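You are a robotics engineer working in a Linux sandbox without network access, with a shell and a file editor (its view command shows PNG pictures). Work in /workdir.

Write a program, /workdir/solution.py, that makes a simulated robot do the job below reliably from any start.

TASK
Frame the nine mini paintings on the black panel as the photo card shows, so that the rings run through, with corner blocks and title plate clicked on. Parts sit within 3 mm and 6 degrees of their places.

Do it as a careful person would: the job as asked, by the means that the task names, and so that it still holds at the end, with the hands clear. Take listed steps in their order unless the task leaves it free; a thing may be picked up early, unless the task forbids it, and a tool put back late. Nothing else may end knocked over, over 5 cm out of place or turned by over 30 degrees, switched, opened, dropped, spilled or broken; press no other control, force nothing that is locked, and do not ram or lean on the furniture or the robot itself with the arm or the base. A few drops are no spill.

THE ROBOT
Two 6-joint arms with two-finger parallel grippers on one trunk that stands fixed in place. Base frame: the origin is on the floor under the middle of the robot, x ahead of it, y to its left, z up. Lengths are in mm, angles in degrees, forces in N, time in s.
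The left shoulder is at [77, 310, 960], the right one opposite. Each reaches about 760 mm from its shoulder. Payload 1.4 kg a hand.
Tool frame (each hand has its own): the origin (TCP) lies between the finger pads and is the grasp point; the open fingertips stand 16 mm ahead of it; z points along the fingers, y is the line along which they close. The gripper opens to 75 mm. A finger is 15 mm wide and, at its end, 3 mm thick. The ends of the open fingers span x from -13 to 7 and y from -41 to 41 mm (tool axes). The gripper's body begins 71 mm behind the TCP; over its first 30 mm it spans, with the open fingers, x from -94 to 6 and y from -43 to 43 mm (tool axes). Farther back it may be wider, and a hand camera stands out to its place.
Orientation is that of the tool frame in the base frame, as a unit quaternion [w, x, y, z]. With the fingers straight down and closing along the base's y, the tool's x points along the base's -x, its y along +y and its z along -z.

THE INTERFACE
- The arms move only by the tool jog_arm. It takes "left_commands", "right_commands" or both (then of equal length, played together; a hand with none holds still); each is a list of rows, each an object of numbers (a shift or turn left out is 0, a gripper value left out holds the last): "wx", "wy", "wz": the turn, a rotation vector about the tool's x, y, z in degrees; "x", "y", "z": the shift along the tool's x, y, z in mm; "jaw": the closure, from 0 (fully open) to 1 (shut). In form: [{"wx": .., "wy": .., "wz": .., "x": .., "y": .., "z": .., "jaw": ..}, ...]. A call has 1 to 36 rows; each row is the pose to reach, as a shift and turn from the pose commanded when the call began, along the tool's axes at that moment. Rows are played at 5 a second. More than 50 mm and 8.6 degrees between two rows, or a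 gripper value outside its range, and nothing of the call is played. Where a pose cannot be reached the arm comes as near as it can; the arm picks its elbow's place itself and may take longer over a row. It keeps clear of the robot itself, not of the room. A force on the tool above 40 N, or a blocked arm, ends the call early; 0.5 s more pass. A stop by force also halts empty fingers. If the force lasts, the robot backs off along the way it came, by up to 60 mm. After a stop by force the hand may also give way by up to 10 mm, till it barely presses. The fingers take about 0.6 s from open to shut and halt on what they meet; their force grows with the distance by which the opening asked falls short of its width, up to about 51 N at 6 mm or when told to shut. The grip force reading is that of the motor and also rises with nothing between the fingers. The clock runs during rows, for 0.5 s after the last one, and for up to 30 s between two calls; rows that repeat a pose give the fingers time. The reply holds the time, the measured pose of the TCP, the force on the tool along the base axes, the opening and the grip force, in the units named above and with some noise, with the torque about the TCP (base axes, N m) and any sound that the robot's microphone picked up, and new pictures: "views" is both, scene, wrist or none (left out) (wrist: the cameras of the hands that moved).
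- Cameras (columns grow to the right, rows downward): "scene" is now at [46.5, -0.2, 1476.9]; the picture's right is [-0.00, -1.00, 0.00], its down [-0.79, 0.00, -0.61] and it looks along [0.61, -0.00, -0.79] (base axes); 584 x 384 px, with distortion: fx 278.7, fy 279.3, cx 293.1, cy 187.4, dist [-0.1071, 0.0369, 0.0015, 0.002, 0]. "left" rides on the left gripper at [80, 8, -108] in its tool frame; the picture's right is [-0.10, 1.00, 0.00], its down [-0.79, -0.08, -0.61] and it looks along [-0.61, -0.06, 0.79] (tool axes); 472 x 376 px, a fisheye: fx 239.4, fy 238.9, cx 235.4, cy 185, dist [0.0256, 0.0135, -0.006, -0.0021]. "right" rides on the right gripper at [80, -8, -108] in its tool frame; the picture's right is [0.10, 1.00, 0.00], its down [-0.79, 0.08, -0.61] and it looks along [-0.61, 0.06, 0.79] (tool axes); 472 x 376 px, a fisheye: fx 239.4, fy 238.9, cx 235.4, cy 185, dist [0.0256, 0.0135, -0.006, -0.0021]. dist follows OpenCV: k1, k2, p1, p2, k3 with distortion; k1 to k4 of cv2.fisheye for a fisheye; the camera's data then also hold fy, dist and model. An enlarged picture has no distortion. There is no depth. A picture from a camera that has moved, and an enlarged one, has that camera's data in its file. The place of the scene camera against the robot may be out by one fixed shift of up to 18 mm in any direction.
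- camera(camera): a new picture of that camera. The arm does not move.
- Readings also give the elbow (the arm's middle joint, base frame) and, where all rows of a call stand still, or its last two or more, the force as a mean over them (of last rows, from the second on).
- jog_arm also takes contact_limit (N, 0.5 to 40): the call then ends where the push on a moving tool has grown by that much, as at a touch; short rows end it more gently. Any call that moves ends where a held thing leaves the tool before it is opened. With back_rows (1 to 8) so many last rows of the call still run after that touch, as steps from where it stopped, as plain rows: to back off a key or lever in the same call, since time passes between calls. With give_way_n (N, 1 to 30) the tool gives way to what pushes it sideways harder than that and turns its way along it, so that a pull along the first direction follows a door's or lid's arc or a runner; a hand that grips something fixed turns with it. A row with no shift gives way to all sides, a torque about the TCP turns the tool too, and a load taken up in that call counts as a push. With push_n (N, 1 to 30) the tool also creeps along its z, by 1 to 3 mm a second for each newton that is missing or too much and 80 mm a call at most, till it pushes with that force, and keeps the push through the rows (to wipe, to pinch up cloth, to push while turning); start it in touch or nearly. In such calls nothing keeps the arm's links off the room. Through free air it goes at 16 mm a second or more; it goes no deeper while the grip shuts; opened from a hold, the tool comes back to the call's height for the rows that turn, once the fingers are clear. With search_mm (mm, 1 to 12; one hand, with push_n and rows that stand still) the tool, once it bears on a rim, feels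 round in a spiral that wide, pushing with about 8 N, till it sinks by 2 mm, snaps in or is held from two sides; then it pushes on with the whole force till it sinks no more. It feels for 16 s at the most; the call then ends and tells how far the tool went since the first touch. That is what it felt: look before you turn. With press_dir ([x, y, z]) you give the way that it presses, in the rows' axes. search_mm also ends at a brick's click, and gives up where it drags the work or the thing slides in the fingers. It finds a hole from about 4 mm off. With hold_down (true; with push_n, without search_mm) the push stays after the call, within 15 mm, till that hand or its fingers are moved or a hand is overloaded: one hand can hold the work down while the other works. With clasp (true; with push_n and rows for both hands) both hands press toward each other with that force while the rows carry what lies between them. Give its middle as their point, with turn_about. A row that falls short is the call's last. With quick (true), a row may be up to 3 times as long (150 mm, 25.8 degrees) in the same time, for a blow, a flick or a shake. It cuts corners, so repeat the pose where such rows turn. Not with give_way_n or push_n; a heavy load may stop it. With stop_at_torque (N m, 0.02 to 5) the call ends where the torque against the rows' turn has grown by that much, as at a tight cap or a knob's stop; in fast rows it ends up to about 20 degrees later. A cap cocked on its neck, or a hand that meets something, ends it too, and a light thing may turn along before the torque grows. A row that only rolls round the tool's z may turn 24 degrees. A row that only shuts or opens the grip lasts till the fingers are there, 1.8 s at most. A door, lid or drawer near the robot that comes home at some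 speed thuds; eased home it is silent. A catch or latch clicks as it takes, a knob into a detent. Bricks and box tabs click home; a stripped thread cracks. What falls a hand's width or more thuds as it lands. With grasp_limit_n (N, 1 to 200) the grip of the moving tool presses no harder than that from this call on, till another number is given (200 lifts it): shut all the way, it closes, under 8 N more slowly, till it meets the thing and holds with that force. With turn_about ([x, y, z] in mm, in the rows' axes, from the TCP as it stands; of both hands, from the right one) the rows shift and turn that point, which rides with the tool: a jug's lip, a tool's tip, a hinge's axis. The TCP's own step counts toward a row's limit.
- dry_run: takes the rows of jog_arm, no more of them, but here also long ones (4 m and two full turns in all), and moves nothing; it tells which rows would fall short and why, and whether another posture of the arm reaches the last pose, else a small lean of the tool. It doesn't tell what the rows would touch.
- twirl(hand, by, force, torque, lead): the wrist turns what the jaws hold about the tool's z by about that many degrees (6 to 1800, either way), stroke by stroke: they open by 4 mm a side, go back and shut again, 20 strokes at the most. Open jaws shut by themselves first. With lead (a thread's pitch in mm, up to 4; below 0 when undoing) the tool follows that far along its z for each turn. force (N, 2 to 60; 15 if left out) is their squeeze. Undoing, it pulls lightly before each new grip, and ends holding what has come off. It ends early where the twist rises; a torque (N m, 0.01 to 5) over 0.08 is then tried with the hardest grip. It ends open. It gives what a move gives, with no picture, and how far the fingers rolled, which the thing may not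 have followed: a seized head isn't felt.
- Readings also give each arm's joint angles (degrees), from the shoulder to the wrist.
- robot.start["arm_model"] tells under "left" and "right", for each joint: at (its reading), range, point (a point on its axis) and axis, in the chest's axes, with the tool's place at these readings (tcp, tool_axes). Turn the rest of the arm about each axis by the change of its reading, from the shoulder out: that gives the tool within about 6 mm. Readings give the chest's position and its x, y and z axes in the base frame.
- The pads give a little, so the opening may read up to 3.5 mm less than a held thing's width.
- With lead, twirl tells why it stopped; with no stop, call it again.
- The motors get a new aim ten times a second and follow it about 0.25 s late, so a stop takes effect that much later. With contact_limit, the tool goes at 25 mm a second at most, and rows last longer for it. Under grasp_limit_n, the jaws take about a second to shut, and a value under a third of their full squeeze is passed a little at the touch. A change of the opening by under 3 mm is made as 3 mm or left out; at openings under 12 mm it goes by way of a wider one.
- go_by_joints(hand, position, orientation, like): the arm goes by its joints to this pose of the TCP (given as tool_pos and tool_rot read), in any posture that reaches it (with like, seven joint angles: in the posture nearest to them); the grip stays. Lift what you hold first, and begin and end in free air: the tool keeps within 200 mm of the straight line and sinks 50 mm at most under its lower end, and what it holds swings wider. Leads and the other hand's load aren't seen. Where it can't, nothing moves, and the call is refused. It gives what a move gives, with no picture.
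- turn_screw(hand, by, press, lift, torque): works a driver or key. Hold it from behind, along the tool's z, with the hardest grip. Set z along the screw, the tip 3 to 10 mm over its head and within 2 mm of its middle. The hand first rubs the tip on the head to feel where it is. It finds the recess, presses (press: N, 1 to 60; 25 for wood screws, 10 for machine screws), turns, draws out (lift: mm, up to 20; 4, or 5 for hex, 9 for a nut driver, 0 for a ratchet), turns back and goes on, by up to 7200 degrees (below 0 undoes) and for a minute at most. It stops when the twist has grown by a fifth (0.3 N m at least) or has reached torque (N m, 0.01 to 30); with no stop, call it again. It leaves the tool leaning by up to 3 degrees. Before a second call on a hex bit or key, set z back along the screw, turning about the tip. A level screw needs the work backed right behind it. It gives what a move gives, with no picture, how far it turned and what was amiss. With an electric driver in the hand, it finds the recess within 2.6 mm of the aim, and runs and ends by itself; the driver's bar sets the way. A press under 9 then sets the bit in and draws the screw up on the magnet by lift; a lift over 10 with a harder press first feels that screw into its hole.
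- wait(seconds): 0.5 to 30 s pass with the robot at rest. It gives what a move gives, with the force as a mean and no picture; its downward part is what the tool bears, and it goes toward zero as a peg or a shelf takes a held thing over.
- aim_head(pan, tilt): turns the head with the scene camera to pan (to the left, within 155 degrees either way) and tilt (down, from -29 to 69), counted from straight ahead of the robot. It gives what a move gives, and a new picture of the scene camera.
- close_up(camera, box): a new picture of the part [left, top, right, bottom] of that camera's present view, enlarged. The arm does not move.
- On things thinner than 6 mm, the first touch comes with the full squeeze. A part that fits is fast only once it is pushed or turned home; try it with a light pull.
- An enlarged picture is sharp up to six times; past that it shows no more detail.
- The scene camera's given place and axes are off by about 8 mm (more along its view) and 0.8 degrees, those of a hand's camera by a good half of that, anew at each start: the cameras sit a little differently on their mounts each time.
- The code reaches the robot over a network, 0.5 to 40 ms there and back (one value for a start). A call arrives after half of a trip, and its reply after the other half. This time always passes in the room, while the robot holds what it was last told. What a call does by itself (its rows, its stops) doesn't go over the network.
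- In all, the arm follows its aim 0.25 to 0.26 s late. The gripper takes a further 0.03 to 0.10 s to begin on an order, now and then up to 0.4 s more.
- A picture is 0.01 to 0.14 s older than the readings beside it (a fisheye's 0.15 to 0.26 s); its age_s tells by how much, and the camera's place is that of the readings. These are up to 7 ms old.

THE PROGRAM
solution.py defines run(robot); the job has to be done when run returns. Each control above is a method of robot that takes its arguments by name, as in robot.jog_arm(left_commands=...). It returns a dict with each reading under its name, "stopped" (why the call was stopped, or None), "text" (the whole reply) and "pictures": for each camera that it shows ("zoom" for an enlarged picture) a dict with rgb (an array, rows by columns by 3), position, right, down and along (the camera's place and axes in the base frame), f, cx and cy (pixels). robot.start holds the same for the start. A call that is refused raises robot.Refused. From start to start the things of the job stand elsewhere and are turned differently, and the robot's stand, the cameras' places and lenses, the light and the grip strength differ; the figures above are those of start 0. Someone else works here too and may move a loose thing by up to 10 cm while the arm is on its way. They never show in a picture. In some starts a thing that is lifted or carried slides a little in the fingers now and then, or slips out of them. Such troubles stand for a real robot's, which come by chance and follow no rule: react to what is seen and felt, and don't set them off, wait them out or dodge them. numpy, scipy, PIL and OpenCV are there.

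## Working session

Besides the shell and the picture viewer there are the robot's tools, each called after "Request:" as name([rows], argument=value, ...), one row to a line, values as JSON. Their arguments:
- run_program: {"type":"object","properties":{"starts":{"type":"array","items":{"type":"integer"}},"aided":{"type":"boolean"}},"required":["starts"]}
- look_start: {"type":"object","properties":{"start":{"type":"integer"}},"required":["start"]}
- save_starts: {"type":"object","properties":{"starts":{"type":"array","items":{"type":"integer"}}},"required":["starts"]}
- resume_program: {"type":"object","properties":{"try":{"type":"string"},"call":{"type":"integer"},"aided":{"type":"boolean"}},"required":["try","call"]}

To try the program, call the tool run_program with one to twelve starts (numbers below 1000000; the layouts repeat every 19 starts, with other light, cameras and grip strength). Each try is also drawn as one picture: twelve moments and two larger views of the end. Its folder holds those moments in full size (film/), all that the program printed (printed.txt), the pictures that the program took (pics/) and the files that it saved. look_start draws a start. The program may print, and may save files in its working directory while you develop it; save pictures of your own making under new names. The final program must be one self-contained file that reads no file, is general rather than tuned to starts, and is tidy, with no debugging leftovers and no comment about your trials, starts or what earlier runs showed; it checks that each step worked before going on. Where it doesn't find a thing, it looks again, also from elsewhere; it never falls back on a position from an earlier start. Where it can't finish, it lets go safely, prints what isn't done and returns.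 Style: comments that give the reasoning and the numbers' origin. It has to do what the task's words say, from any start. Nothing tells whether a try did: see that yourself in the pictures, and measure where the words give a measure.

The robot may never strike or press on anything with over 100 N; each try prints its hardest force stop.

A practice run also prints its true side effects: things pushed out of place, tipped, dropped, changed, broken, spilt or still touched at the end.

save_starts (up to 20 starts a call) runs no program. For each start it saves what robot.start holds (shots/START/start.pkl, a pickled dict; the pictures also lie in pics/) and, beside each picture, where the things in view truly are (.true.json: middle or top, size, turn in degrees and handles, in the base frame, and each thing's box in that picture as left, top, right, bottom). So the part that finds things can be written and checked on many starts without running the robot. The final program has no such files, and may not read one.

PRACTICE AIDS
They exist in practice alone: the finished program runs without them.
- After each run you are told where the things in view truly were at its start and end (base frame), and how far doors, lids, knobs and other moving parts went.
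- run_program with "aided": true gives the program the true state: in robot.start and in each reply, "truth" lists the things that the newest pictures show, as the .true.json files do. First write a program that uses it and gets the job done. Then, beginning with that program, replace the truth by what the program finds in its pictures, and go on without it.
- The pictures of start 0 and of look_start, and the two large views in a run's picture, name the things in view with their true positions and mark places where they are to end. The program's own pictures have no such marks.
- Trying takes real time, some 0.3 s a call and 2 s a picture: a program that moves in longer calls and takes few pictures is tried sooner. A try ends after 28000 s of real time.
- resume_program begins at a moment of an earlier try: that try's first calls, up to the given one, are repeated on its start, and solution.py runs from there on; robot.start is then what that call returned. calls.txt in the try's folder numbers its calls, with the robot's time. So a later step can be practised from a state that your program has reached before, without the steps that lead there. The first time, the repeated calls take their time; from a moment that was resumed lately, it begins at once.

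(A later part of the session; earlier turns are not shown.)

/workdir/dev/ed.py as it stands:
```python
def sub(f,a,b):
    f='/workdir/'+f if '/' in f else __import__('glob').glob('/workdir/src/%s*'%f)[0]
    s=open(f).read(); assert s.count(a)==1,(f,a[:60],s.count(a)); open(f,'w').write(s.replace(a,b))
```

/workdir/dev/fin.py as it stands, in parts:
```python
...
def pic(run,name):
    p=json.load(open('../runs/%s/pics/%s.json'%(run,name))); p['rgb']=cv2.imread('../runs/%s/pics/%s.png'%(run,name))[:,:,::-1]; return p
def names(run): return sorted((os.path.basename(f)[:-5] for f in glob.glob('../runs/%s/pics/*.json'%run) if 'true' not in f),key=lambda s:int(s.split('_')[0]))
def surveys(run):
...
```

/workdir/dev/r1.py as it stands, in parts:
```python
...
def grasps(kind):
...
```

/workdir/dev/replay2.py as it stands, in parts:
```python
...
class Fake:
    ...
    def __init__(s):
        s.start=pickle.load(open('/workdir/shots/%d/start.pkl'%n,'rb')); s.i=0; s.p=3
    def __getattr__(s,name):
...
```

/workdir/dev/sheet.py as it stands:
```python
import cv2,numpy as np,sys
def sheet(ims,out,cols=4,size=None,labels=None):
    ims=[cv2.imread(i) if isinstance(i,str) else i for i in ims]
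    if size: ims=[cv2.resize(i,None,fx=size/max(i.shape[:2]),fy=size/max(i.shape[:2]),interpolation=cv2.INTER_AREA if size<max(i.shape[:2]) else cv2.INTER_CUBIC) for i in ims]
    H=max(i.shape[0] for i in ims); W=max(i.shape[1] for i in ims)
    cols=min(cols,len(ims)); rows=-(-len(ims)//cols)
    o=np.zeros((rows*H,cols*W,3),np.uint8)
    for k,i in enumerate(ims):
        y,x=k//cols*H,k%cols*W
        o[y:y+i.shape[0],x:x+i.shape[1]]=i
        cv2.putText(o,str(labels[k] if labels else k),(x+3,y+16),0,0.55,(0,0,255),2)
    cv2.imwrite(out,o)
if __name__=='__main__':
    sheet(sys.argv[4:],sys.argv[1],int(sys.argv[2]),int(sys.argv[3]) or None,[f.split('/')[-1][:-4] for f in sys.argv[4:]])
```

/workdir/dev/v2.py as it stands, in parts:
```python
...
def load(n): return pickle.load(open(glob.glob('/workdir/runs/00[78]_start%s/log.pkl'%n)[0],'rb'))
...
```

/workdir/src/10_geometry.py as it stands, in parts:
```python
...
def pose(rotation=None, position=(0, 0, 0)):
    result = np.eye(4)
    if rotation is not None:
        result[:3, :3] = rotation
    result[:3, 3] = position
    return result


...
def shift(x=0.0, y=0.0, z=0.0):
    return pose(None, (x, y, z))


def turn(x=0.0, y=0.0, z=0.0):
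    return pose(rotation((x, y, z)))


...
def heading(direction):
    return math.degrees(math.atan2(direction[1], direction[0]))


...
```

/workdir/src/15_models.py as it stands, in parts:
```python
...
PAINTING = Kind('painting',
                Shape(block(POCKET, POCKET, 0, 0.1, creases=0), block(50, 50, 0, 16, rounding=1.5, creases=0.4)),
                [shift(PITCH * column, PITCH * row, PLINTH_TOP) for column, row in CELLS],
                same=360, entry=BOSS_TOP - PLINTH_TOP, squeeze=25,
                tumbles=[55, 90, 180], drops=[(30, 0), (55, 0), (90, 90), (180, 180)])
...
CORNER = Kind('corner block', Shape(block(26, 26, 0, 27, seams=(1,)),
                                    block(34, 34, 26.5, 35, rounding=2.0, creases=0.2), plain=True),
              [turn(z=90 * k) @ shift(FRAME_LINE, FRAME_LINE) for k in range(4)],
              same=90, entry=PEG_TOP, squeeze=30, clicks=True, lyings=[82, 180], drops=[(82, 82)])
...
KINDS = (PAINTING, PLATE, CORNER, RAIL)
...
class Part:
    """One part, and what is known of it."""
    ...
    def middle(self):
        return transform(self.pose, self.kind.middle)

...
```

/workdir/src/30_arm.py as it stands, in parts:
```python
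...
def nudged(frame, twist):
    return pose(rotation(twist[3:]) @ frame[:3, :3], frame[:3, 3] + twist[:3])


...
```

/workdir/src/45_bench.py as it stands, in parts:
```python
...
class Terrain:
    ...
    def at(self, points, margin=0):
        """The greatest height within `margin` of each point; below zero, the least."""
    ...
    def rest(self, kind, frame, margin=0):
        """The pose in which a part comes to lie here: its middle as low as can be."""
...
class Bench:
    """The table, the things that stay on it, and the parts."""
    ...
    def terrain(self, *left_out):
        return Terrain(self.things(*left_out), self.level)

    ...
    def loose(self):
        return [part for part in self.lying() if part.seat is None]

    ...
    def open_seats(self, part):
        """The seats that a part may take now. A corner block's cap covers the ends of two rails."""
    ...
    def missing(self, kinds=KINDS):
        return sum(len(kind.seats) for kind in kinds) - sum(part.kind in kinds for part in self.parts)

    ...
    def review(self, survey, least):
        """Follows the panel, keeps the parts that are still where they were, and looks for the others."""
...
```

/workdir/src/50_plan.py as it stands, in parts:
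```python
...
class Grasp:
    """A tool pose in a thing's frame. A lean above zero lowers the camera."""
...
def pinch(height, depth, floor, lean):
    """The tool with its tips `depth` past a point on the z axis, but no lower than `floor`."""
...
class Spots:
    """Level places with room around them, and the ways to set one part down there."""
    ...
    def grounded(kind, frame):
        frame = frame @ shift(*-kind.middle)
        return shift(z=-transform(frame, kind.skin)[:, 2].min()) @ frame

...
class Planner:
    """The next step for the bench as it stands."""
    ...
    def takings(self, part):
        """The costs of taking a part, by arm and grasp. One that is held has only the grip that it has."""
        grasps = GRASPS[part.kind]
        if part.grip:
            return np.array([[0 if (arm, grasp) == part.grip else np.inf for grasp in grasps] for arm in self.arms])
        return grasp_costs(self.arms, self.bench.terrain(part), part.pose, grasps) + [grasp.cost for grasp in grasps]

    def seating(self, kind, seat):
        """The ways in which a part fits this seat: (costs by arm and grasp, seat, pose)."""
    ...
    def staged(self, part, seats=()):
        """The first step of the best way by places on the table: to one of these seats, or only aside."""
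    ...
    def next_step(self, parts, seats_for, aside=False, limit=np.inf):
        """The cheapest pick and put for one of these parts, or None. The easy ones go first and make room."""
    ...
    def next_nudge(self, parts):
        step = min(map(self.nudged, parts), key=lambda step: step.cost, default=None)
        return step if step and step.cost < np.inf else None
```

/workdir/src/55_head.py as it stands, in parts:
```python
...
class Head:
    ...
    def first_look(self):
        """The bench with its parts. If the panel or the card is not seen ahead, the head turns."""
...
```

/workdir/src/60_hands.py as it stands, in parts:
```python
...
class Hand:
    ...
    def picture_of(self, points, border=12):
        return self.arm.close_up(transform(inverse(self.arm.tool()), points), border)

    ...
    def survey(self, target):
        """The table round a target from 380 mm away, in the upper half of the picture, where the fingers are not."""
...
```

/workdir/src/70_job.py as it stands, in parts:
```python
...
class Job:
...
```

```bash
cd /workdir && cat dev/lib.py | head -60; cat dev/tb4.py | head -60; sed -n 1,167p src/15_models.py
```

```text
import glob,pickle,json,sys,time
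for _f in sorted(glob.glob('/workdir/src/*.py')):
    exec(compile(open(_f).read(),_f,'exec'))
from sheet import sheet
np.set_printoptions(suppress=True,linewidth=170,precision=2)
def draw(view,items,others=(),scale=1.0):
    im=cv2.resize(view.image[:,:,::-1].astype(np.uint8),None,fx=scale,fy=scale,interpolation=cv2.INTER_CUBIC)
    for shape,frame in items:
        e=Edges(view,shape,frame,[o for o in others if o[1] is not frame],spacing=5)
        for p,r in zip(e.pixels,e.rim):
            cv2.circle(im,tuple(int(v) for v in np.round(((p+0.5)*scale-0.5)*16)),14,(0,255,0) if r else (255,0,255),-1,cv2.LINE_AA,4)
    return im
def tool_of(r,h):
    q=r[h+'_tool_rot']
    return pose(Rotation.from_quat([q[1],q[2],q[3],q[0]]).as_matrix(),r[h+'_tool_pos'])
from tb import *
import multiprocessing as mp
_fp=Bench.fit_part
def job(a):
    run,f=a; cv2.setNumThreads(1)
    sv,b=load_sv(f); T=tumbled(run) if os.path.exists('/workdir/runs/%s/tumbled.pkl'%run) else []; v=sv.view; rec=[]
    def fp(s,sv,g,k,l,p):
        r=_fp(s,sv,g,k,l,p); rec.append((k,l,r)); return r
    Bench.fit_part=fp
    t=time.time(); new=b.find_parts(sv); t=time.time()-t; out='%s %s t%.0f:'%(run[4:],f[-8:-4],t); ims=[]
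    mids=[transform(P,PAINTING.middle) for P in T]
    for P,m in zip(T,mids):
        if not v.inside(v.project(transform(P,PAINTING.skin))).all(): continue
        c=[(r[0],r[1]) for k,l,r in rec if k is PAINTING and r[1] is not None and length(transform(r[1],PAINTING.middle)-m)<28]
        got=[p for p in new if length(p.middle()-m)<28]
        s,F=max(c,key=lambda x:x[0],default=(0,None))
        if got: F=got[0].pose
        out+='  [%2.0f %.2f%s %s]'%(P[2,2],s,'*' if got else ' ','' if F is None else '%3.0f'%angle_between(F[:3,2],P[:3,2]))
    fal=[(r[0],r[1][2,2]) for k,l,r in rec if k is PAINTING and r[1] is not None and all(length(transform(r[1],PAINTING.middle)-m)>28 for m in mids)]
    out+='  false %.2f z%.1f'%max(fal,default=(0,0))
    return out
if __name__=='__main__':
    J=[(run,f) for run in TR for f in svs(run)[1:]]
    with mp.Pool(os.cpu_count()) as p:
        for o in p.imap(job,J): print(o,flush=True)
# ----------------------------------------------------------------------------
# The kit's dimensions, measured on close-ups. A part's origin is the middle of
# its underside; the panel's is on its face under the middle pad, with x to the
# right and y to the top of the picture as the card shows it.
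# ----------------------------------------------------------------------------

PANEL_THICKNESS = 11.6
BOARD_THICKNESS = 9.0
PITCH = 64.0            # between the pads
PLINTH_TOP = 7.5        # a painting rests here
BOSS_TOP = 16.4
FRAME_LINE = 111.0      # from the middle to the rails and corner blocks
RAIL_PEGS = 60.0
PEG_TOP = 11.6
PLATE_LINE = -145.0
PLATE_PEGS = 25.0
PLATE_PEG_TOP = 7.0
POCKET, POCKET_DEPTH = 33.6, 11.0   # in the back of a painting
CELLS = [(column, row) for row in (1, 0, -1) for column in (-1, 0, 1)]


def peg(centre, diameter, top):
    return Solid([circle(diameter, 0, centre), circle(diameter, top - 1.2, centre),
                  circle(diameter - 2.4, top, centre)], creases=0)


def panel_shape():
    solids = [block(256, 288, -PANEL_THICKNESS, 0, (0, -16), rounding=0.8)]
    for cell in CELLS:
        centre = np.array(cell) * PITCH
        solids.append(block(41.4, 41.4, 0, PLINTH_TOP, centre))
        solids.append(Solid([rectangle(32.8, 32.8, PLINTH_TOP, centre), rectangle(32.8, 32.8, 14, centre),
                             rectangle(29, 29, BOSS_TOP, centre)], creases=0.3))
    for a, b in itertools.product((-1, 1), repeat=2):
        for x, y in ((FRAME_LINE, FRAME_LINE), (RAIL_PEGS, FRAME_LINE), (FRAME_LINE, RAIL_PEGS)):
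            solids.append(peg((a * x, b * y), 7.5, PEG_TOP))
    solids += [peg((a * PLATE_PEGS, PLATE_LINE), 5.5, PLATE_PEG_TOP) for a in (-1, 1)]
    return Shape(*solids)


PANEL = panel_shape()
BOARD = Shape(block(260, 300, 0, BOARD_THICKNESS))


class Kind:
    """A kind of part.

    `same` is the turn about its upright axis after which it fits its seat again;
    `entry` how high the boss or peg stands over that seat. `lyings` are the other
    ways in which it can lie, `tumbles` those that it only takes in a fall; `drops`
    are the ways to let go of it and how it then lies. All are turns about its x.
    """

    def __init__(self, name, shape, seats, same, entry, squeeze, clicks=False, lyings=(), tumbles=(), drops=()):
        self.name, self.shape, self.seats, self.same = name, shape, seats, same
        self.entry, self.squeeze, self.clicks = entry, squeeze, clicks
        self.size = np.ptp(shape.corners, axis=0)
        self.middle = np.array([0, 0, self.size[2] / 2])
        self.flip = turn_about((0, 180, 0), self.middle)
        self.skin = shape.skin(4.0)
        self.lyings = [turn(x=angle) for angle in (0, *lyings)]
        self.tumbles = [turn(x=angle) for angle in tumbles]
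        self.drops = [(turn(x=held), turn(x=rest)) for held, rest in ((0, 0), *drops)]


# A painting falls on its back from a lean of under atan(50 / 16) = 72 degrees.
PAINTING = Kind('painting',
                Shape(block(POCKET, POCKET, 0, 0.1, creases=0), block(50, 50, 0, 16, rounding=1.5, creases=0.4)),
                [shift(PITCH * column, PITCH * row, PLINTH_TOP) for column, row in CELLS],
                same=360, entry=BOSS_TOP - PLINTH_TOP, squeeze=25,
                tumbles=[55, 90, 180], drops=[(30, 0), (55, 0), (90, 90), (180, 180)])
# A rail, 20 wide and 26 high, falls back on its foot from a lean of under atan(20 / 26) = 38 degrees.
RAIL = Kind('rail', Shape(block(195, 20, 0, 26, rounding=0.8), lengthwise=0.3),
            [turn(z=90 * k) @ shift(y=FRAME_LINE) for k in range(4)],
            same=180, entry=PEG_TOP, squeeze=40, lyings=[90], drops=[(29, 0), (90, 90), (130, 90)])
# On its side a corner block rests on the edges of its cap and of its stem, 8 degrees off level.
CORNER = Kind('corner block', Shape(block(26, 26, 0, 27, seams=(1,)),
                                    block(34, 34, 26.5, 35, rounding=2.0, creases=0.2), plain=True),
              [turn(z=90 * k) @ shift(FRAME_LINE, FRAME_LINE) for k in range(4)],
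              same=90, entry=PEG_TOP, squeeze=30, clicks=True, lyings=[82, 180], drops=[(82, 82)])
# The title plate is a slab of brass on a dark base. Its label and its gleams make edges 2 mm
# inside its outline, so only that outline counts. The outermost 0.3 mm of its round rim look dark.
PLATE = Kind('title plate',
             Shape(block(80, 22, 0, 7.5, weight=0), block(79.4, 21.4, 7.5, 11.8, rounding=0.4, creases=0),
                   lengthwise=0.6, yellow=True),
             [shift(y=PLATE_LINE)], same=360, entry=PLATE_PEG_TOP, squeeze=30, clicks=True)
KINDS = (PAINTING, PLATE, CORNER, RAIL)

HOLES = Shape(*(Solid([circle(9, z, (x, 0)) for z in (-0.1, 0.1)], creases=0) for x in (-RAIL_PEGS, RAIL_PEGS)))
# The points of a part that have to meet the pegs or the boss.
ENTRIES = {PAINTING: rectangle(33, 33, 0), RAIL: np.outer((-RAIL_PEGS, RAIL_PEGS), X_AXIS),
           CORNER: rectangle(20, 20, 0), PLATE: np.outer((-PLATE_PEGS, PLATE_PEGS), X_AXIS)}


class Part:
    """One part, and what is known of it."""

    def __init__(self, kind, frame, cell=None):
        self.kind, self.shape, self.pose = kind, kind.shape, frame
        self.cell = cell        # a painting's place on the card
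        self.grip = None        # the arm and the grasp, while it is held
        self.seat = None        # the seat that it is on
        self.home = False       # a hand's camera has seen it sit right there
        self.clicked = False
        self.presses = 0        # how often it has been pressed for a click
        self.looks = 0          # how often a hand has looked at it on its seat
        self.unseen = False     # only a hand's camera has been able to find it

    def middle(self):
        return transform(self.pose, self.kind.middle)

    def is_upright(self):
        return self.pose[2, 2] > 0.8

    def __str__(self):
        return self.kind.name if self.cell is None else f'{self.kind.name} {self.cell + 1}'


# ----------------------------------------------------------------------------
# The gripper in its tool frame, from its data sheet and from pictures of it.
# ----------------------------------------------------------------------------

FULL_OPENING = 75.0
FINGER_TIP = 16.0
FINGER_FRONT = 5.5      # the fingers' straight edge, which faces the camera
# Sections of a finger: z, its back edge in x, its thickness.
FINGER = [(-66, -100, 34), (-44, -54, 21), (-28, -37, 14.1), (-12.2, -28, 7.5), (FINGER_TIP, -7.5, 2.9)]


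def slab(x0, x1, y0, y1, z):
    return rectangle(x1 - x0, abs(y1 - y0), z, ((x0 + x1) / 2, (y0 + y1) / 2))


def finger_solids(opening):
    solids = []
    for side in (-1, 1):
        rings = [slab(back, FINGER_FRONT, side * opening / 2, side * (opening / 2 + thick), z)
                 for z, back, thick in FINGER]
        solids += [Solid(rings[0:2], weight=0), Solid(rings[1:3], weight=0),
                   Solid(rings[2:4], creases=0, seams=(0, 1)), Solid(rings[3:5], creases=0, seams=(0,))]
    return solids


def gripper_shape(opening):
    """The fingers and the carriage behind them: what a hand's camera sees of it."""
    return Shape(*finger_solids(opening), block(114, max(opening + 76, 100), -104, -66, (-45, 0), weight=0))


def gripper_points(opening):
    """Points on the gripper, its camera and the wrist, dense at the fingertips."""
    heights, backs, thicks = np.array(FINGER).T
    points = []
    for z in (16, 12, 8, 3, -3, -10, -18, -28, -40, -53, -66):
        back, thick = np.interp(z, heights, backs), np.interp(z, heights, thicks) + 1
        for x in np.linspace(back, FINGER_FRONT + 1, 4 if z > 0 else 6):
            points += [(x, side * (opening / 2 + y), z) for side in (-1, 1) for y in (0, thick)]
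    half = max(opening / 2 + 38, 46)
    points += itertools.product(np.linspace(-102, 10, 6), np.linspace(-half, half, 7), (-68, -100))
    for z, radius in ((-135, 32), (-170, 34), (-205, 45), (-245, 45)):
        points += list(circle(2 * radius, z, (-44.5, 0), 8))
    # The camera is a 28 mm cube behind its lens, leaning by 38 degrees, on a stalk.
    cube = np.array(list(itertools.product((-14, 0, 14), (-22, 0, 22), (-14, 14))))
    points += list(transform(shift(90, 0, -122) @ turn(y=-38), cube))
    points += [(x, 0, -122) for x in (10, 35, 60)]
    return np.array(points, float)
```

Request:
save_starts(starts=[122])

```text
shots/122: start.pkl, pics/000_scene.true.json, pics/000_right.true.json, pics/000_left.true.json
```

```bash
cd /workdir/dev && cat > u1.py <<'E'
from lib import *
from fin import pic,surveys,names
run=sys.argv[1]; n=int(run.split('start')[1])
S=surveys(run); N=names(run); print([s[0] for s in S])
class Fake:
    class Refused(Exception): pass
    def __init__(s): s.start=pickle.load(open('/workdir/shots/%d/start.pkl'%n,'rb')); s.q=list(N[3:])
    def __getattr__(s,name):
        def f(**k): return {'pictures':{'zoom' if name=='close_up' else 'scene':pic(run,s.q.pop(0))}}
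        return f
R=Fake(); job=Job(R); b=job.head.first_look()
for p in b.parts: print(p,p.middle(),p.pose[2,:3])
for s in S[1:]:
    R.q=list(s); b.review(job.head.survey(b.level),Bench.LIKELY)
    print(s[0],b.missing(),[(str(p),p.middle().round(),p.pose[2,:3].round(2),heading(p.pose[:3,0])) for p in b.loose() if p.kind is CORNER])
print([(str(p),p.seat) for p in b.parts])
pickle.dump(dict(panel=b.panel,parts=[(KINDS.index(p.kind),p.pose,p.seat,p.cell) for p in b.parts]),open('u1.pkl','wb'))
for p in b.loose():
    if p.kind is CORNER:
        pl=Planner(b,job.arms); t=pl.takings(p); print('take',t.min(axis=1),np.isfinite(t).sum(axis=1), b.open_seats(p))
        for seat in range(4): print(seat,min(c.min() for c,_,_ in pl.seating(CORNER,seat)))
        st=pl.staged(p,b.open_seats(p)); print('staged',st.cost)
        st=pl.staged(p); print('aside',st.cost, st.rest)
        st=pl.nudged(p); print('nudged',st.cost)
E
python3 u1.py 057_start122
```

```text
['005_zoom', '230_zoom', '348_zoom', '539_zoom', '718_zoom', '749_zoom']
painting 9 [480.55 341.69 779.82] [-0.  0.  1.]
painting 4 [644.49 278.4  777.49] [-0.2   0.01  0.98]
painting 5 [587.88 601.4  770.82] [-0.  0.  1.]
painting 8 [387.71 399.83 779.82] [-0. -0.  1.]
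painting 6 [405.37 329.95 779.82] [0. 0. 1.]
painting 1 [579.29 494.38 779.81] [-0.  0.  1.]
painting 3 [548.89 408.54 779.81] [0. 0. 1.]
painting 2 [339.07 200.9  770.82] [ 0. -0.  1.]
painting 7 [354.93 592.73 770.81] [-0.  0.  1.]
title plate [355.8  -22.44 768.7 ] [0. 0. 1.]
corner block [ 333.14 -411.12  780.32] [-0. -0.  1.]
corner block [ 572.3  -428.02  780.32] [ 0. -0.  1.]
corner block [ 540.89 -300.58  789.32] [-0. -0.  1.]
corner block [ 351.43 -302.44  789.31] [-0. -0.  1.]
rail [ 499.21 -205.84  784.81] [-0.  0.  1.]
rail [ 502.84 -105.82  784.82] [-0.  0.  1.]
rail [ 497.37 -255.77  784.82] [-0.  0.  1.]
rail [ 557.23 -153.93  784.82] [-0.  0.  1.]
230_zoom 0 [('corner block', array([ 572., -428.,  780.]), array([ 0., -0.,  1.]), -2.8748552865719113), ('corner block', array([ 351., -302.,  789.]), array([-0., -0.,  1.]), 1.9619119910869673), ('corner block', array([ 411., -415.,  780.]), array([-0.,  0., -1.]), 68.29091059637217), ('corner block', array([431., -42., 804.]), array([0., 0., 1.]), -0.47805750185804846)]
348_zoom 0 [('corner block', array([ 351., -302.,  789.]), array([-0., -0.,  1.]), 1.9804078138262826), ('corner block', array([ 411., -415.,  780.]), array([-0.,  0., -1.]), 68.18249592045922), ('corner block', array([301., -40., 804.]), array([-0.,  0.,  1.]), -0.23169146701108234), ('corner block', array([305., 180., 792.]), array([-0.,  0.,  1.]), 87.4050992238068)]
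539_zoom 0 [('corner block', array([ 351., -303.,  789.]), array([-0., -0.,  1.]), 1.9805374526009307), ('corner block', array([ 411., -415.,  780.]), array([-0.,  0., -1.]), 68.19593869454442), ('corner block', array([301., -40., 803.]), array([ 0., -0.,  1.]), -0.39816630573201733), ('corner block', array([305., 180., 792.]), array([-0.,  0.,  1.]), 87.80985137180878)]
718_zoom 0 [('corner block', array([ 411., -415.,  780.]), array([-0.,  0., -1.]), 68.16981137514362), ('corner block', array([301., -40., 803.]), array([ 0., -0.,  1.]), -0.49247222821543457), ('corner block', array([528., -40., 792.]), array([0., 0., 1.]), 88.43397579628063), ('corner block', array([305., 180., 792.]), array([-0.,  0.,  1.]), 87.99198270702469)]
749_zoom 0 [('corner block', array([ 411., -415.,  780.]), array([-0.,  0., -1.]), 68.16548216248889), ('corner block', array([301., -40., 803.]), array([ 0., -0.,  1.]), -0.4725667983112456), ('corner block', array([528., -40., 792.]), array([0., 0., 1.]), 89.24459036687874), ('corner block', array([305., 180., 792.]), array([-0.,  0.,  1.]), 88.11296109280333)]
[('title plate', None), ('corner block', None), ('corner block', None), ('rail', None), ('rail', None), ('painting 2', 1), ('painting 1', 0), ('painting 3', None), ('painting 7', None), ('painting 8', None), ('painting 9', None), ('painting 4', None), ('painting 5', 4), ('corner block', None), ('corner block', None), ('rail', None), ('rail', None), ('painting 6', 5)]
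take [inf inf] [0 0] []
0 0.0
1 1.530024766710003
2 0.0
3 0.0
staged inf
aside inf None
nudged inf
take [0. 0.] [42 52] []
0 0.0
1 1.530024766710003
2 0.0
3 0.0
staged 4.000001242972485
aside 4.000001242972485 [[  1.     0.     0.   400.  ]
 [  0.     1.     0.   295.  ]
 [  0.     0.     1.   771.82]
 [  0.     0.     0.     1.  ]]
nudged inf
take [inf inf] [0 0] []
0 0.0
1 1.530024766710003
2 0.0
3 0.0
staged inf
aside inf None
nudged 2.5800614164398836
take [inf inf] [0 0] []
0 0.0
1 1.530024766710003
2 0.0
3 0.0
staged inf
aside inf None
nudged inf
```

```bash
cd /workdir/dev && cat x_resume.py; cat x_tumble.py | head -50; cat dbg.py | head -70
```

```text
# resume harness: builds a start from the saved model and fresh pictures
_runr=run
class _R:
    def __init__(s,robot,n):
        s._r=robot; s.Refused=robot.Refused
        st=dict(robot.wait(seconds=0.5)); st['arm_model']=ARM_MODEL
        st['pictures']={c:robot.camera(camera=c)['pictures'][c] for c in('left','right')}
        s.start=st
    def __getattr__(s,n): return getattr(s._r,n)
def run(robot): _runr(_R(robot,0))
ARM_MODEL={'left': {'at': [-45.73, 4.11, 0.0, 104.6, 70.98, 90.3, -45.57], 'range': [[-148.0, 173.0], [-88.0, 118.0], [0.0, 0.0], [2.0, 175.0], [-88.0, 88.0], [2.0, 178.0], [-118.0, 118.0]], 'point': [[60.0, 300.0, -40.9], [74.0, 314.3, 0.0], [74.0, 314.3, 0.0], [87.2, 327.8, 263.3], [262.6, 507.8, 241.6], [290.4, 536.4, 167.8], [262.9, 508.4, 132.3]], 'axis': [[0.0, 0.0, -1.0], [-0.716, 0.6981, 0.0], [0.0, 0.0, 0.0], [-0.716, 0.6981, 0.0], [-0.716, 0.6981, 0.0], [0.6981, 0.716, 0.0055], [-0.0001, -0.0076, 1.0]], 'slides': [False, False, False, False, False, False, False], 'tcp': [218.9, 509.2, 1.3], 'tool_axes': [[-1.0, -0.0028, -0.0001], [-0.0028, 1.0, 0.0076], [0.0001, 0.0076, -1.0]]}, 'right':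 {'at': [-21.55, 5.68, 0.0, 103.49, 71.0, 90.46, -21.47], 'range': [[-148.0, 173.0], [-88.0, 118.0], [0.0, 0.0], [2.0, 175.0], [-88.0, 88.0], [2.0, 178.0], [-118.0, 118.0]], 'point': [[60.0, -300.0, -40.9], [78.6, -307.3, 0.0], [78.6, -307.3, 0.0], [102.9, -316.9, 262.7], [336.5, -409.2, 238.9], [373.0, -423.6, 164.8], [336.1, -409.4, 129.6]], 'axis': [[0.0, 0.0, 1.0], [0.3674, 0.9301, 0.0], [0.0, 0.0, 0.0], [0.3674, 0.9301, 0.0], [0.3674, 0.9301, 0.0], [-0.9301, 0.3674, 0.0029], [-0.0057, -0.0065, -1.0]], 'slides': [False, False, False, False, False, False, False], 'tcp': [291.3, -410.1, -1.1], 'tool_axes': [[-1.0, 0.0015, 0.0057], [0.0014, 1.0, -0.0065], [-0.0057, -0.0065, -1.0]]}}
class Stop_(Exception): pass
_adv0=Job.advance
_rng=np.random.default_rng(int(time.time()*1000)%100000)
def _tumble(s,p,drops):
    old,up=p.kind.drops,Part.is_upright
    p.kind.drops=[(turn(x=a),turn(x=b)) for a,b in drops]; Part.is_upright=lambda q:False
    try:
        P=Planner(s.bench,s.arms); sp=Spots(s.arms,s.bench,p,[]); sp.risks=sp.risks+np.float32(_rng.random(len(sp.risks))*8)
        cost,arm,g,place=sp.route(P.takings(p),None,1)
    finally: p.kind.drops,Part.is_upright=old,up
    if place is None: return False
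    s.carry_out(Step(cost,p,s.arms[arm],GRASPS[p.kind][g],sp.held[place],rest=sp.rest[place])); return apart(p.pose,sp.rest[place])[0]<1
_DONE=[]
def _adv(s):
    if not all(h.ready for h in s.hands): return _adv0(s)
    if _DONE: return _after(s)
    P=Planner(s.bench,s.arms); ps=sorted([p for p in s.bench.loose() if p.kind is PAINTING],key=lambda p:P.takings(p).min())
    for p in ps:
        if len(_DONE)==5: break
        try:
            if _tumble(s,p,[(90,90)]):
                _DONE.append(p)
                if len(_DONE) in(2,4): _tumble(s,p,[(145,180),(125,180)])
        except Trouble as t: s.put_away(s.active)
    s.park()
    pickle.dump([p.pose for p in _DONE],open('tumbled.pkl','wb'))
    for p in _DONE:
        if p in s.bench.parts: s.bench.parts.remove(p)
    _say('TUMBLED'); Planner(s.bench,s.arms); s.stale=True
    return True
def _after(s):
    s.search(); raise Stop_()
Job.advance=_adv
_run2=run
def run(robot):
    try: _run2(robot)
    except Stop_: print('stopped test')
"""debug wrapper: traces and overlays; solution.py = exec of src + this"""
import os,traceback
np.set_printoptions(suppress=True,linewidth=250,precision=1)
_LOG=[]; _OUT=open('trace.txt','w'); _N=[0]; _T0=time.time()
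STD=('clock','left_','right_','left j','right j','chest','head pan')
def _say(*a): print('%4d %5.0f'%(len(_LOG),_CLK[0]),*a,file=_OUT,flush=True)
_CLK=[0]
def _draw(view,items,others=()):
    im=np.ascontiguousarray(view.image[:,:,::-1].astype(np.uint8))
    for shape,frame in items:
        e=Edges(view,shape,frame,[o for o in others if o[1] is not frame],spacing=7)
        for p,r in zip(e.pixels,e.rim):
            cv2.circle(im,tuple(int(v) for v in np.round(p*16)),14,(0,255,0) if r else (255,0,255),-1,cv2.LINE_AA,4)
    return im
class Rec:
    def __init__(s,robot): s._r=robot; s.start=robot.start; s.Refused=robot.Refused
    def __getattr__(s,n):
        def f(**k):
            r=getattr(s._r,n)(**k); _CLK[0]=r.get('clock',_CLK[0])
            _LOG.append(dict(name=n,args=k,reply={a:b for a,b in r.items() if a!='pictures'}))
            for p in r.get('pictures',{}).values(): p['call']=len(_LOG)
            if n in('jog_arm','wait'):
                ex=[l[:200] for l in r['text'].split('\n') if l and not l.startswith(STD)]
                if ex: _say('   !',ex)
            return r
        return f
_FITS=[]; _refine=refine
def refine(shape,frame,view,spread,others=(),*a,**k):
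    f=_refine(shape,frame,view,spread,others,*a,**k); _FITS.append((f,shape,view,others)); return f
_vinit=View.__init__
def _vi(s,picture,*a,**k): _vinit(s,picture,*a,**k); s.picture=picture
View.__init__=_vi
_CASES=[]
def _wrap(cls,name,before=None,after=None):
    old=getattr(cls,name)
    def f(s,*a,**k):
        c=before(s,*a,**k) if before else None
        r=None
        try: r=old(s,*a,**k); return r
        finally:
            if after: after(s,c,r,*a,**k)
    setattr(cls,name,f)
def _best(tag,near=None):
    if not _FITS: return ''
    f,shape,view,others=max(_FITS,key=lambda x:x[0].support) if near is None else min(_FITS,key=lambda x:sum(apart(x[0].pose,near)))
    os.makedirs('ov',exist_ok=True)
    cv2.imwrite('ov/%04d_%s.jpg'%(view.picture.get('call',0),tag),_draw(view,[(shape,f.pose)],others))
    _CASES.append(dict(tag=tag,call=view.picture.get('call',0),pic={k:(cv2.imencode('.png',v)[1] if k=='rgb' else v) for k,v in view.picture.items()},camera=view.camera,pose=f.pose,support=f.support,screens=view.screens if False else None,opening=_LOG and {h:[e for e in _LOG if 'left_grip_width' in e['reply']][-1]['reply'][h+'_grip_width'] for h in('left','right')}))
    return 's%.2f n%d/%d'%(f.support,f.count,len(_FITS))
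def _clr(*a,**k): _FITS.clear()
def _tag(shape): return next((k.name[:4] for k in KINDS if k.shape is shape),'panel')
def _b_loc(s,view,shape,frames,*a): _FITS.clear(); return None,s.arm.tool(),frames[0][0]
_SEEN=[]
def _a_loc(s,c,r,view,shape,frames,*a):
    if r is not None: _SEEN.append(dict(call=len(_LOG),arm=s.arm.name,tag=_tag(shape),reading=s.arm.reading,tool=s.arm.tool(),before=c[1],thing=r,mount=s.arm.mount,load=bool(s.arm.load)))
    _say('  loc',_tag(shape),_best(_tag(shape)),'NONE' if r is None else 'arm %s thing %s'%(twist_between(c[1],s.arm.tool()),twist_between(c[2],r)))
_wrap(Hand,'locate',_b_loc,_a_loc)
def _b_ld(s,p,**k): _FITS.clear(); return s.arm.hold
_wrap(Hand,'find_load',_b_ld,lambda s,c,r,p,**k:_say('  load',_best('hold'+_tag(s.arm.load.shape),s.arm.hold),twist_between(c,s.arm.hold),'w',s.arm.opening))
_wrap(Hand,'look_at_seat',None,lambda s,c,r,g:r is not None and _say('   seat',twist_between(np.eye(4),inverse(s.bench.panel@g)@s.arm.tool()@s.arm.hold),'zmax %.1f'%r[:,2].max()))
def _a_sits(s,c,r,p):
    _FITS[:]=[f for f in _FITS if f[1] is p.shape]
    _say('  SITS',p,r,_best('insp'+_tag(p.shape)),*['%.2f%s'%(f[0].support,twist_between(p.pose,f[0].pose)) for f in _FITS[:3]])
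_wrap(Hand,'sits',None,_a_sits)
_wrap(Hand,'press',None,lambda s,c,r,p:_say('  PRESS',p,p.clicked))
_wrap(Hand,'slide_panel',lambda s,st,*a:_say('SLIDE',s.arm.name,s.bench.panel[:3,3],'to',st[:3,3]))
_wrap(Job,'revisit',lambda s,p:_say('REVISIT',p,p.seat))
_wrap(Bench,'identify',None,lambda s,c,r,v,p:r or _say('  identify changed',p))
_wrap(Bench,'holes_show',None,lambda s,c,r,v,p,f:r and r>-.25 and _say('  holes %.2f'%r))
_HOME=[]
```

```bash
cd /workdir/dev && python3 - <<'E'
from ed import sub
sub('50','''    for lean, yaw in itertools.product(range(-175, 181, 5), (0, 90, 180, 270)):
        if lean % 10 == 0 or abs(lean) < 60:
            grasps[CORNER].append(Grasp(turn(z=yaw) @ pinch(30.75, 9, 0, lean), 34, lean, 0, False))
''','''    for lean, yaw in itertools.product(range(-130, 131, 5), (0, 90, 180, 270)):
        if lean % 10 == 0 or abs(lean) < 60:
            grasps[CORNER].append(Grasp(turn(z=yaw) @ pinch(30.75, 9, 0, lean), 34, lean, 0, False))
        if lean % 10 == 0 and abs(lean) < 60:  # by the stem, for one that stands on its cap
            grasps[CORNER].append(Grasp(CORNER.flip @ turn(z=yaw) @ pinch(24, 7, 12, lean), 26, lean, 0, False))
''')
sub('15','''# On its side a corner block rests on the edges of its cap and of its stem, 8 degrees off level.
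''','''# On its side a corner block rests on the edges of its cap and of its stem, 8 degrees off level.
# From standing on its cap it falls that way at a lean of over atan(17 / 15.5) = 48 degrees.
''')
sub('15','''drops=[(82, 82)])''','''drops=[(82, 82), (115, 82)])''')
E
cat > u2.py <<'E'
"""audit: can each way of lying be planned, over the open table?"""
from lib import *
from fin import pic,surveys,names
import multiprocessing as mp
run='057_start122'; n=122
S=surveys(run); N=names(run)
class Fake:
    class Refused(Exception): pass
    def __init__(s): s.start=pickle.load(open('/workdir/shots/%d/start.pkl'%n,'rb')); s.q=list(N[3:])
    def __getattr__(s,name):
        def f(**k): return {'pictures':{'zoom' if name=='close_up' else 'scene':pic(run,s.q.pop(0))}}
        return f
cv2.setNumThreads(1)
R=Fake(); job=Job(R); b=job.head.first_look()
for a in job.arms: a.errors[10:13]=(-17,0,22)
b.panel=pickle.load(open('u1.pkl','rb'))['panel']
def one(a):
    k,ang,x,y,yaw=a; kind=KINDS[k]
    fr=shift(x,y,0)@Spots.grounded(kind,turn(z=yaw)@turn(x=ang))
    b.parts=[]; fr=shift(z=float(b.terrain().at(np.array([x,y,0.]))))@fr
    p=Part(kind,fr,4 if kind is PAINTING else None); b.parts=[p]; out=[]; t=time.time()
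    seats=[4] if kind is PAINTING else range(len(kind.seats))
    for i in range(5):
        pl=Planner(b,job.arms); st=pl.next_step([p],lambda p:seats) or pl.next_nudge([p])
        if not st: out.append('NONE'); break
        if st.seat is not None: out.append('seat %.1f'%st.cost); break
        out.append('%s %.1f L%d z%.1f/%.1f'%('nudge' if st.push else st.arm.name[0],st.cost,st.grasp.lean,np.nan if st.push else st.goal[2,2],st.rest[2,2])); p.pose=st.rest
    return '%s %d (%d,%d) yaw %d t%.0f: %s'%(kind.name,ang,x,y,yaw,time.time()-t,' | '.join(out))
if __name__=='__main__':
    k=int(sys.argv[1]); angs=list(map(int,sys.argv[2:]))
    J=[(k,a,x,y,yaw) for a in angs for x,y in ((411,-415),(330,-200),(560,-250),(620,50),(400,400),(600,500),(330,-480)) for yaw in (22,68) ]
    with mp.Pool(os.cpu_count() if 0 else 4) as p:
        for o in p.imap(one,J): print(o,flush=True)
E
sed -i 's/os.cpu_count() if 0 else 4/4/' u2.py; nproc; timeout 560 python3 u2.py 2 180 82
```

```text
2
corner block 180 (411,-415) yaw 22 t7: r 18.5 L-20 z-0.4/0.1 | l 7.8 L-40 z1.0/1.0 | seat 0.1
corner block 180 (411,-415) yaw 68 t7: r 19.3 L-10 z-0.4/0.1 | l 7.8 L-40 z1.0/1.0 | seat 0.1
corner block 180 (330,-200) yaw 22 t7: r 18.2 L-30 z-0.4/0.1 | r 7.8 L40 z1.0/1.0 | seat 0.1
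corner block 180 (330,-200) yaw 68 t7: r 18.2 L-30 z-0.4/0.1 | r 7.8 L40 z1.0/1.0 | seat 0.1
corner block 180 (560,-250) yaw 22 t9: NONE
corner block 180 (560,-250) yaw 68 t9: NONE
corner block 180 (620,50) yaw 22 t10: nudge 3.9 L0 znan/-1.0 | NONE
corner block 180 (620,50) yaw 68 t10: nudge 6.1 L0 znan/-1.0 | NONE
corner block 180 (400,400) yaw 22 t6: l 18.2 L-30 z-0.4/0.1 | r 7.8 L-40 z1.0/1.0 | seat 0.1
corner block 180 (400,400) yaw 68 t7: l 18.5 L-20 z-0.4/0.1 | r 7.8 L-40 z1.0/1.0 | seat 0.1
corner block 180 (600,500) yaw 22 t14: nudge 3.3 L0 znan/-1.0 | l 19.0 L30 z-0.4/0.1 | l 7.8 L-40 z1.0/1.0 | seat 0.1
corner block 180 (600,500) yaw 68 t16: nudge 3.2 L0 znan/-1.0 | NONE
corner block 180 (330,-480) yaw 22 t7: r 18.5 L-20 z-0.4/0.1 | l 7.8 L-40 z1.0/1.0 | seat 0.1
corner block 180 (330,-480) yaw 68 t7: r 18.5 L-20 z-0.4/0.1 | l 7.8 L-40 z1.0/1.0 | seat 0.1
corner block 82 (411,-415) yaw 22 t12: r 9.6 L55 z1.0/1.0 | seat 0.1
corner block 82 (411,-415) yaw 68 t7: r 11.8 L80 z0.1/0.1 | r 7.8 L40 z1.0/1.0 | seat 0.1
corner block 82 (330,-200) yaw 22 t3: r 7.9 L45 z1.0/1.0 | seat 0.1
corner block 82 (330,-200) yaw 68 t3: r 8.0 L50 z1.0/1.0 | seat 0.1
corner block 82 (560,-250) yaw 22 t7: r 12.0 L-90 z0.1/0.1 | r 7.8 L40 z1.0/1.0 | seat 0.1
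corner block 82 (560,-250) yaw 68 t8: r 12.6 L100 z0.1/0.1 | r 7.8 L40 z1.0/1.0 | seat 0.1
corner block 82 (620,50) yaw 22 t8: l 18.5 L-50 z0.1/0.1 | r 7.8 L40 z1.0/1.0 | seat 0.1
corner block 82 (620,50) yaw 68 t8: l 16.7 L120 z0.1/0.1 | r 7.8 L-40 z1.0/1.0 | seat 0.1
corner block 82 (400,400) yaw 22 t4: l 7.9 L45 z1.0/1.0 | seat 0.1
corner block 82 (400,400) yaw 68 t13: l 10.3 L60 z1.0/1.0 | seat 0.1
corner block 82 (600,500) yaw 22 t10: nudge 3.3 L0 znan/0.1 | l 9.7 L-45 z1.0/1.0 | seat 0.1
corner block 82 (600,500) yaw 68 t8: l 15.4 L120 z0.1/0.1 | r 7.8 L-40 z1.0/1.0 | seat 0.1
corner block 82 (330,-480) yaw 22 t4: r 8.5 L55 z1.0/1.0 | seat 0.1
corner block 82 (330,-480) yaw 68 t6: r 10.0 L60 z1.0/1.0 | seat 0.1
```

```bash
cd /workdir/dev && python3 - <<'E'
from ed import sub
sub('15','''lyings=[82, 180], drops=[(82, 82), (115, 82)])''','''lyings=[82, 180],
              drops=[(82, 82), (115, 82), (180, 180)])''')
E
sed -i 's/mp.Pool(4)/mp.Pool(2)/' u2.py; timeout 280 python3 u2.py 2 180; timeout 290 python3 u2.py 3 180
```

```text
corner block 180 (411,-415) yaw 22 t5: r 18.5 L-20 z-0.4/0.1 | l 7.8 L-40 z1.0/1.0 | seat 0.1
corner block 180 (411,-415) yaw 68 t5: r 19.3 L-10 z-0.4/0.1 | l 7.8 L-40 z1.0/1.0 | seat 0.1
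corner block 180 (330,-200) yaw 22 t4: r 18.2 L-30 z-0.4/0.1 | r 7.8 L40 z1.0/1.0 | seat 0.1
corner block 180 (330,-200) yaw 68 t4: r 18.2 L-30 z-0.4/0.1 | r 7.8 L40 z1.0/1.0 | seat 0.1
corner block 180 (560,-250) yaw 22 t6: r 22.4 L-10 z-1.0/-1.0 | r 18.2 L-30 z-0.4/0.1 | r 7.8 L40 z1.0/1.0 | seat 0.1
corner block 180 (560,-250) yaw 68 t5: r 23.1 L20 z-1.0/-1.0 | r 18.2 L-30 z-0.4/0.1 | r 7.8 L40 z1.0/1.0 | seat 0.1
corner block 180 (620,50) yaw 22 t6: l 28.0 L50 z-1.0/-1.0 | r 18.2 L-30 z-0.4/0.1 | r 7.8 L40 z1.0/1.0 | seat 0.1
corner block 180 (620,50) yaw 68 t6: l 25.8 L40 z-1.0/-1.0 | r 18.2 L-30 z-0.4/0.1 | r 7.8 L40 z1.0/1.0 | seat 0.1
corner block 180 (400,400) yaw 22 t4: l 18.2 L-30 z-0.4/0.1 | r 7.8 L-40 z1.0/1.0 | seat 0.1
corner block 180 (400,400) yaw 68 t4: l 18.5 L-20 z-0.4/0.1 | r 7.8 L-40 z1.0/1.0 | seat 0.1
corner block 180 (600,500) yaw 22 t6: l 24.2 L30 z-1.0/-1.0 | r 18.2 L-30 z-0.4/0.1 | r 7.8 L40 z1.0/1.0 | seat 0.1
corner block 180 (600,500) yaw 68 t6: l 25.8 L40 z-1.0/-1.0 | r 18.2 L-30 z-0.4/0.1 | r 7.8 L40 z1.0/1.0 | seat 0.1
corner block 180 (330,-480) yaw 22 t4: r 18.5 L-20 z-0.4/0.1 | l 7.8 L-40 z1.0/1.0 | seat 0.1
corner block 180 (330,-480) yaw 68 t5: r 18.5 L-20 z-0.4/0.1 | l 7.8 L-40 z1.0/1.0 | seat 0.1
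rail 180 (411,-415) yaw 22 t7: r 25.8 L0 z-0.6/0.0 | r 14.9 L0 z0.9/1.0 | seat 1.4
rail 180 (411,-415) yaw 68 t8: r 25.8 L0 z-0.6/0.0 | r 14.9 L0 z0.9/1.0 | seat 1.4
rail 180 (330,-200) yaw 22 t7: r 25.8 L0 z-0.6/0.0 | r 14.9 L0 z0.9/1.0 | seat 1.4
rail 180 (330,-200) yaw 68 t7: r 25.8 L0 z-0.6/0.0 | r 14.9 L0 z0.9/1.0 | seat 1.4
rail 180 (560,-250) yaw 22 t6: r 26.0 L10 z-0.6/0.0 | r 14.9 L0 z0.9/1.0 | seat 1.4
rail 180 (560,-250) yaw 68 t7: r 26.4 L10 z-0.6/0.0 | r 14.9 L0 z0.9/1.0 | seat 1.4
rail 180 (620,50) yaw 22 t7: r 30.4 L30 z-0.6/0.0 | r 14.9 L0 z0.9/1.0 | seat 1.4
rail 180 (620,50) yaw 68 t13: nudge 5.9 L0 znan/-1.0 | l 28.6 L-20 z-0.6/0.0 | l 14.9 L0 z0.9/1.0 | seat 1.4
rail 180 (400,400) yaw 22 t9: l 25.8 L0 z-0.6/0.0 | r 14.9 L0 z0.9/1.0 | seat 1.4
rail 180 (400,400) yaw 68 t9: l 25.8 L0 z-0.6/0.0 | r 14.9 L0 z0.9/1.0 | seat 1.4
rail 180 (600,500) yaw 22 t8: l 27.6 L30 z-0.6/0.0 | r 14.9 L0 z0.9/1.0 | seat 1.4
rail 180 (600,500) yaw 68 t8: l 28.9 L30 z-0.6/0.0 | r 14.9 L0 z0.9/1.0 | seat 1.4
rail 180 (330,-480) yaw 22 t7: r 25.8 L0 z-0.6/0.0 | r 14.9 L0 z0.9/1.0 | seat 1.4
rail 180 (330,-480) yaw 68 t7: r 25.8 L0 z-0.6/0.0 | r 14.9 L0 z0.9/1.0 | seat 1.4
```

```bash
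cd /workdir/dev && timeout 570 python3 u2.py 0 180 90
```

```text
painting 180 (411,-415) yaw 22 t18: r 22.2 L0 z-1.0/-1.0 | l 18.2 L45 z0.0/0.0 | l 9.7 L45 z1.0/1.0 | seat 1.2
painting 180 (411,-415) yaw 68 t17: r 22.2 L0 z-1.0/-1.0 | l 18.2 L45 z0.0/0.0 | l 9.7 L45 z1.0/1.0 | seat 1.2
painting 180 (330,-200) yaw 22 t15: r 18.5 L-35 z0.0/0.0 | l 9.8 L-40 z1.0/1.0 | seat 1.2
painting 180 (330,-200) yaw 68 t15: r 18.6 L-35 z0.0/0.0 | l 9.8 L-40 z1.0/1.0 | seat 1.2
painting 180 (560,-250) yaw 22 t16: r 22.3 L-5 z-1.0/-1.0 | l 18.2 L45 z0.0/0.0 | l 9.7 L45 z1.0/1.0 | seat 1.2
painting 180 (560,-250) yaw 68 t17: r 22.7 L15 z-1.0/-1.0 | l 18.2 L45 z0.0/0.0 | l 9.7 L45 z1.0/1.0 | seat 1.2
painting 180 (620,50) yaw 22 t22: l 28.7 L45 z-1.0/-1.0 | l 18.5 L-35 z0.0/0.0 | l 9.8 L50 z1.0/1.0 | seat 1.2
painting 180 (620,50) yaw 68 t18: l 25.8 L35 z-1.0/-1.0 | r 18.3 L45 z0.0/0.0 | l 9.8 L-40 z1.0/1.0 | seat 1.2
painting 180 (400,400) yaw 22 t11: l 18.5 L-35 z0.0/0.0 | l 9.8 L50 z1.0/1.0 | seat 1.2
painting 180 (400,400) yaw 68 t16: l 22.2 L0 z-1.0/-1.0 | l 18.2 L45 z0.0/0.0 | l 9.7 L45 z1.0/1.0 | seat 1.2
painting 180 (600,500) yaw 22 t19: l 24.2 L30 z-1.0/-1.0 | l 18.2 L45 z0.0/0.0 | l 9.7 L45 z1.0/1.0 | seat 1.2
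painting 180 (600,500) yaw 68 t18: l 25.2 L35 z-1.0/-1.0 | r 18.3 L45 z0.0/0.0 | l 9.8 L-40 z1.0/1.0 | seat 1.2
painting 180 (330,-480) yaw 22 t16: r 22.2 L0 z-1.0/-1.0 | l 18.2 L45 z0.0/0.0 | l 9.7 L45 z1.0/1.0 | seat 1.2
painting 180 (330,-480) yaw 68 t16: r 22.2 L0 z-1.0/-1.0 | l 18.2 L45 z0.0/0.0 | l 9.7 L45 z1.0/1.0 | seat 1.2
painting 90 (411,-415) yaw 22 t5: r 11.4 L-20 z0.6/1.0 | seat 2.7
painting 90 (411,-415) yaw 68 t5: r 11.5 L-10 z0.6/1.0 | seat 2.7
painting 90 (330,-200) yaw 22 t5: r 11.2 L45 z1.0/1.0 | seat 2.7
painting 90 (330,-200) yaw 68 t6: r 11.4 L-20 z0.6/1.0 | seat 2.7
painting 90 (560,-250) yaw 22 t6: r 12.4 L0 z0.6/1.0 | seat 2.7
painting 90 (560,-250) yaw 68 t6: r 14.5 L20 z0.6/1.0 | seat 2.7
painting 90 (620,50) yaw 22 t5: l 17.7 L50 z0.6/1.0 | seat 1.2
painting 90 (620,50) yaw 68 t10: l 17.3 L40 z0.0/0.0 | l 9.7 L45 z1.0/1.0 | seat 1.2
painting 90 (400,400) yaw 22 t5: l 9.7 L45 z1.0/1.0 | seat 1.2
painting 90 (400,400) yaw 68 t5: l 9.9 L-20 z0.6/1.0 | seat 1.2
painting 90 (600,500) yaw 22 t5: l 14.1 L30 z0.6/1.0 | seat 1.2
painting 90 (600,500) yaw 68 t7: l 15.8 L40 z0.6/1.0 | seat 1.2
painting 90 (330,-480) yaw 22 t5: r 11.4 L-20 z0.6/1.0 | seat 2.7
painting 90 (330,-480) yaw 68 t5: r 11.4 L-20 z0.6/1.0 | seat 2.7
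```

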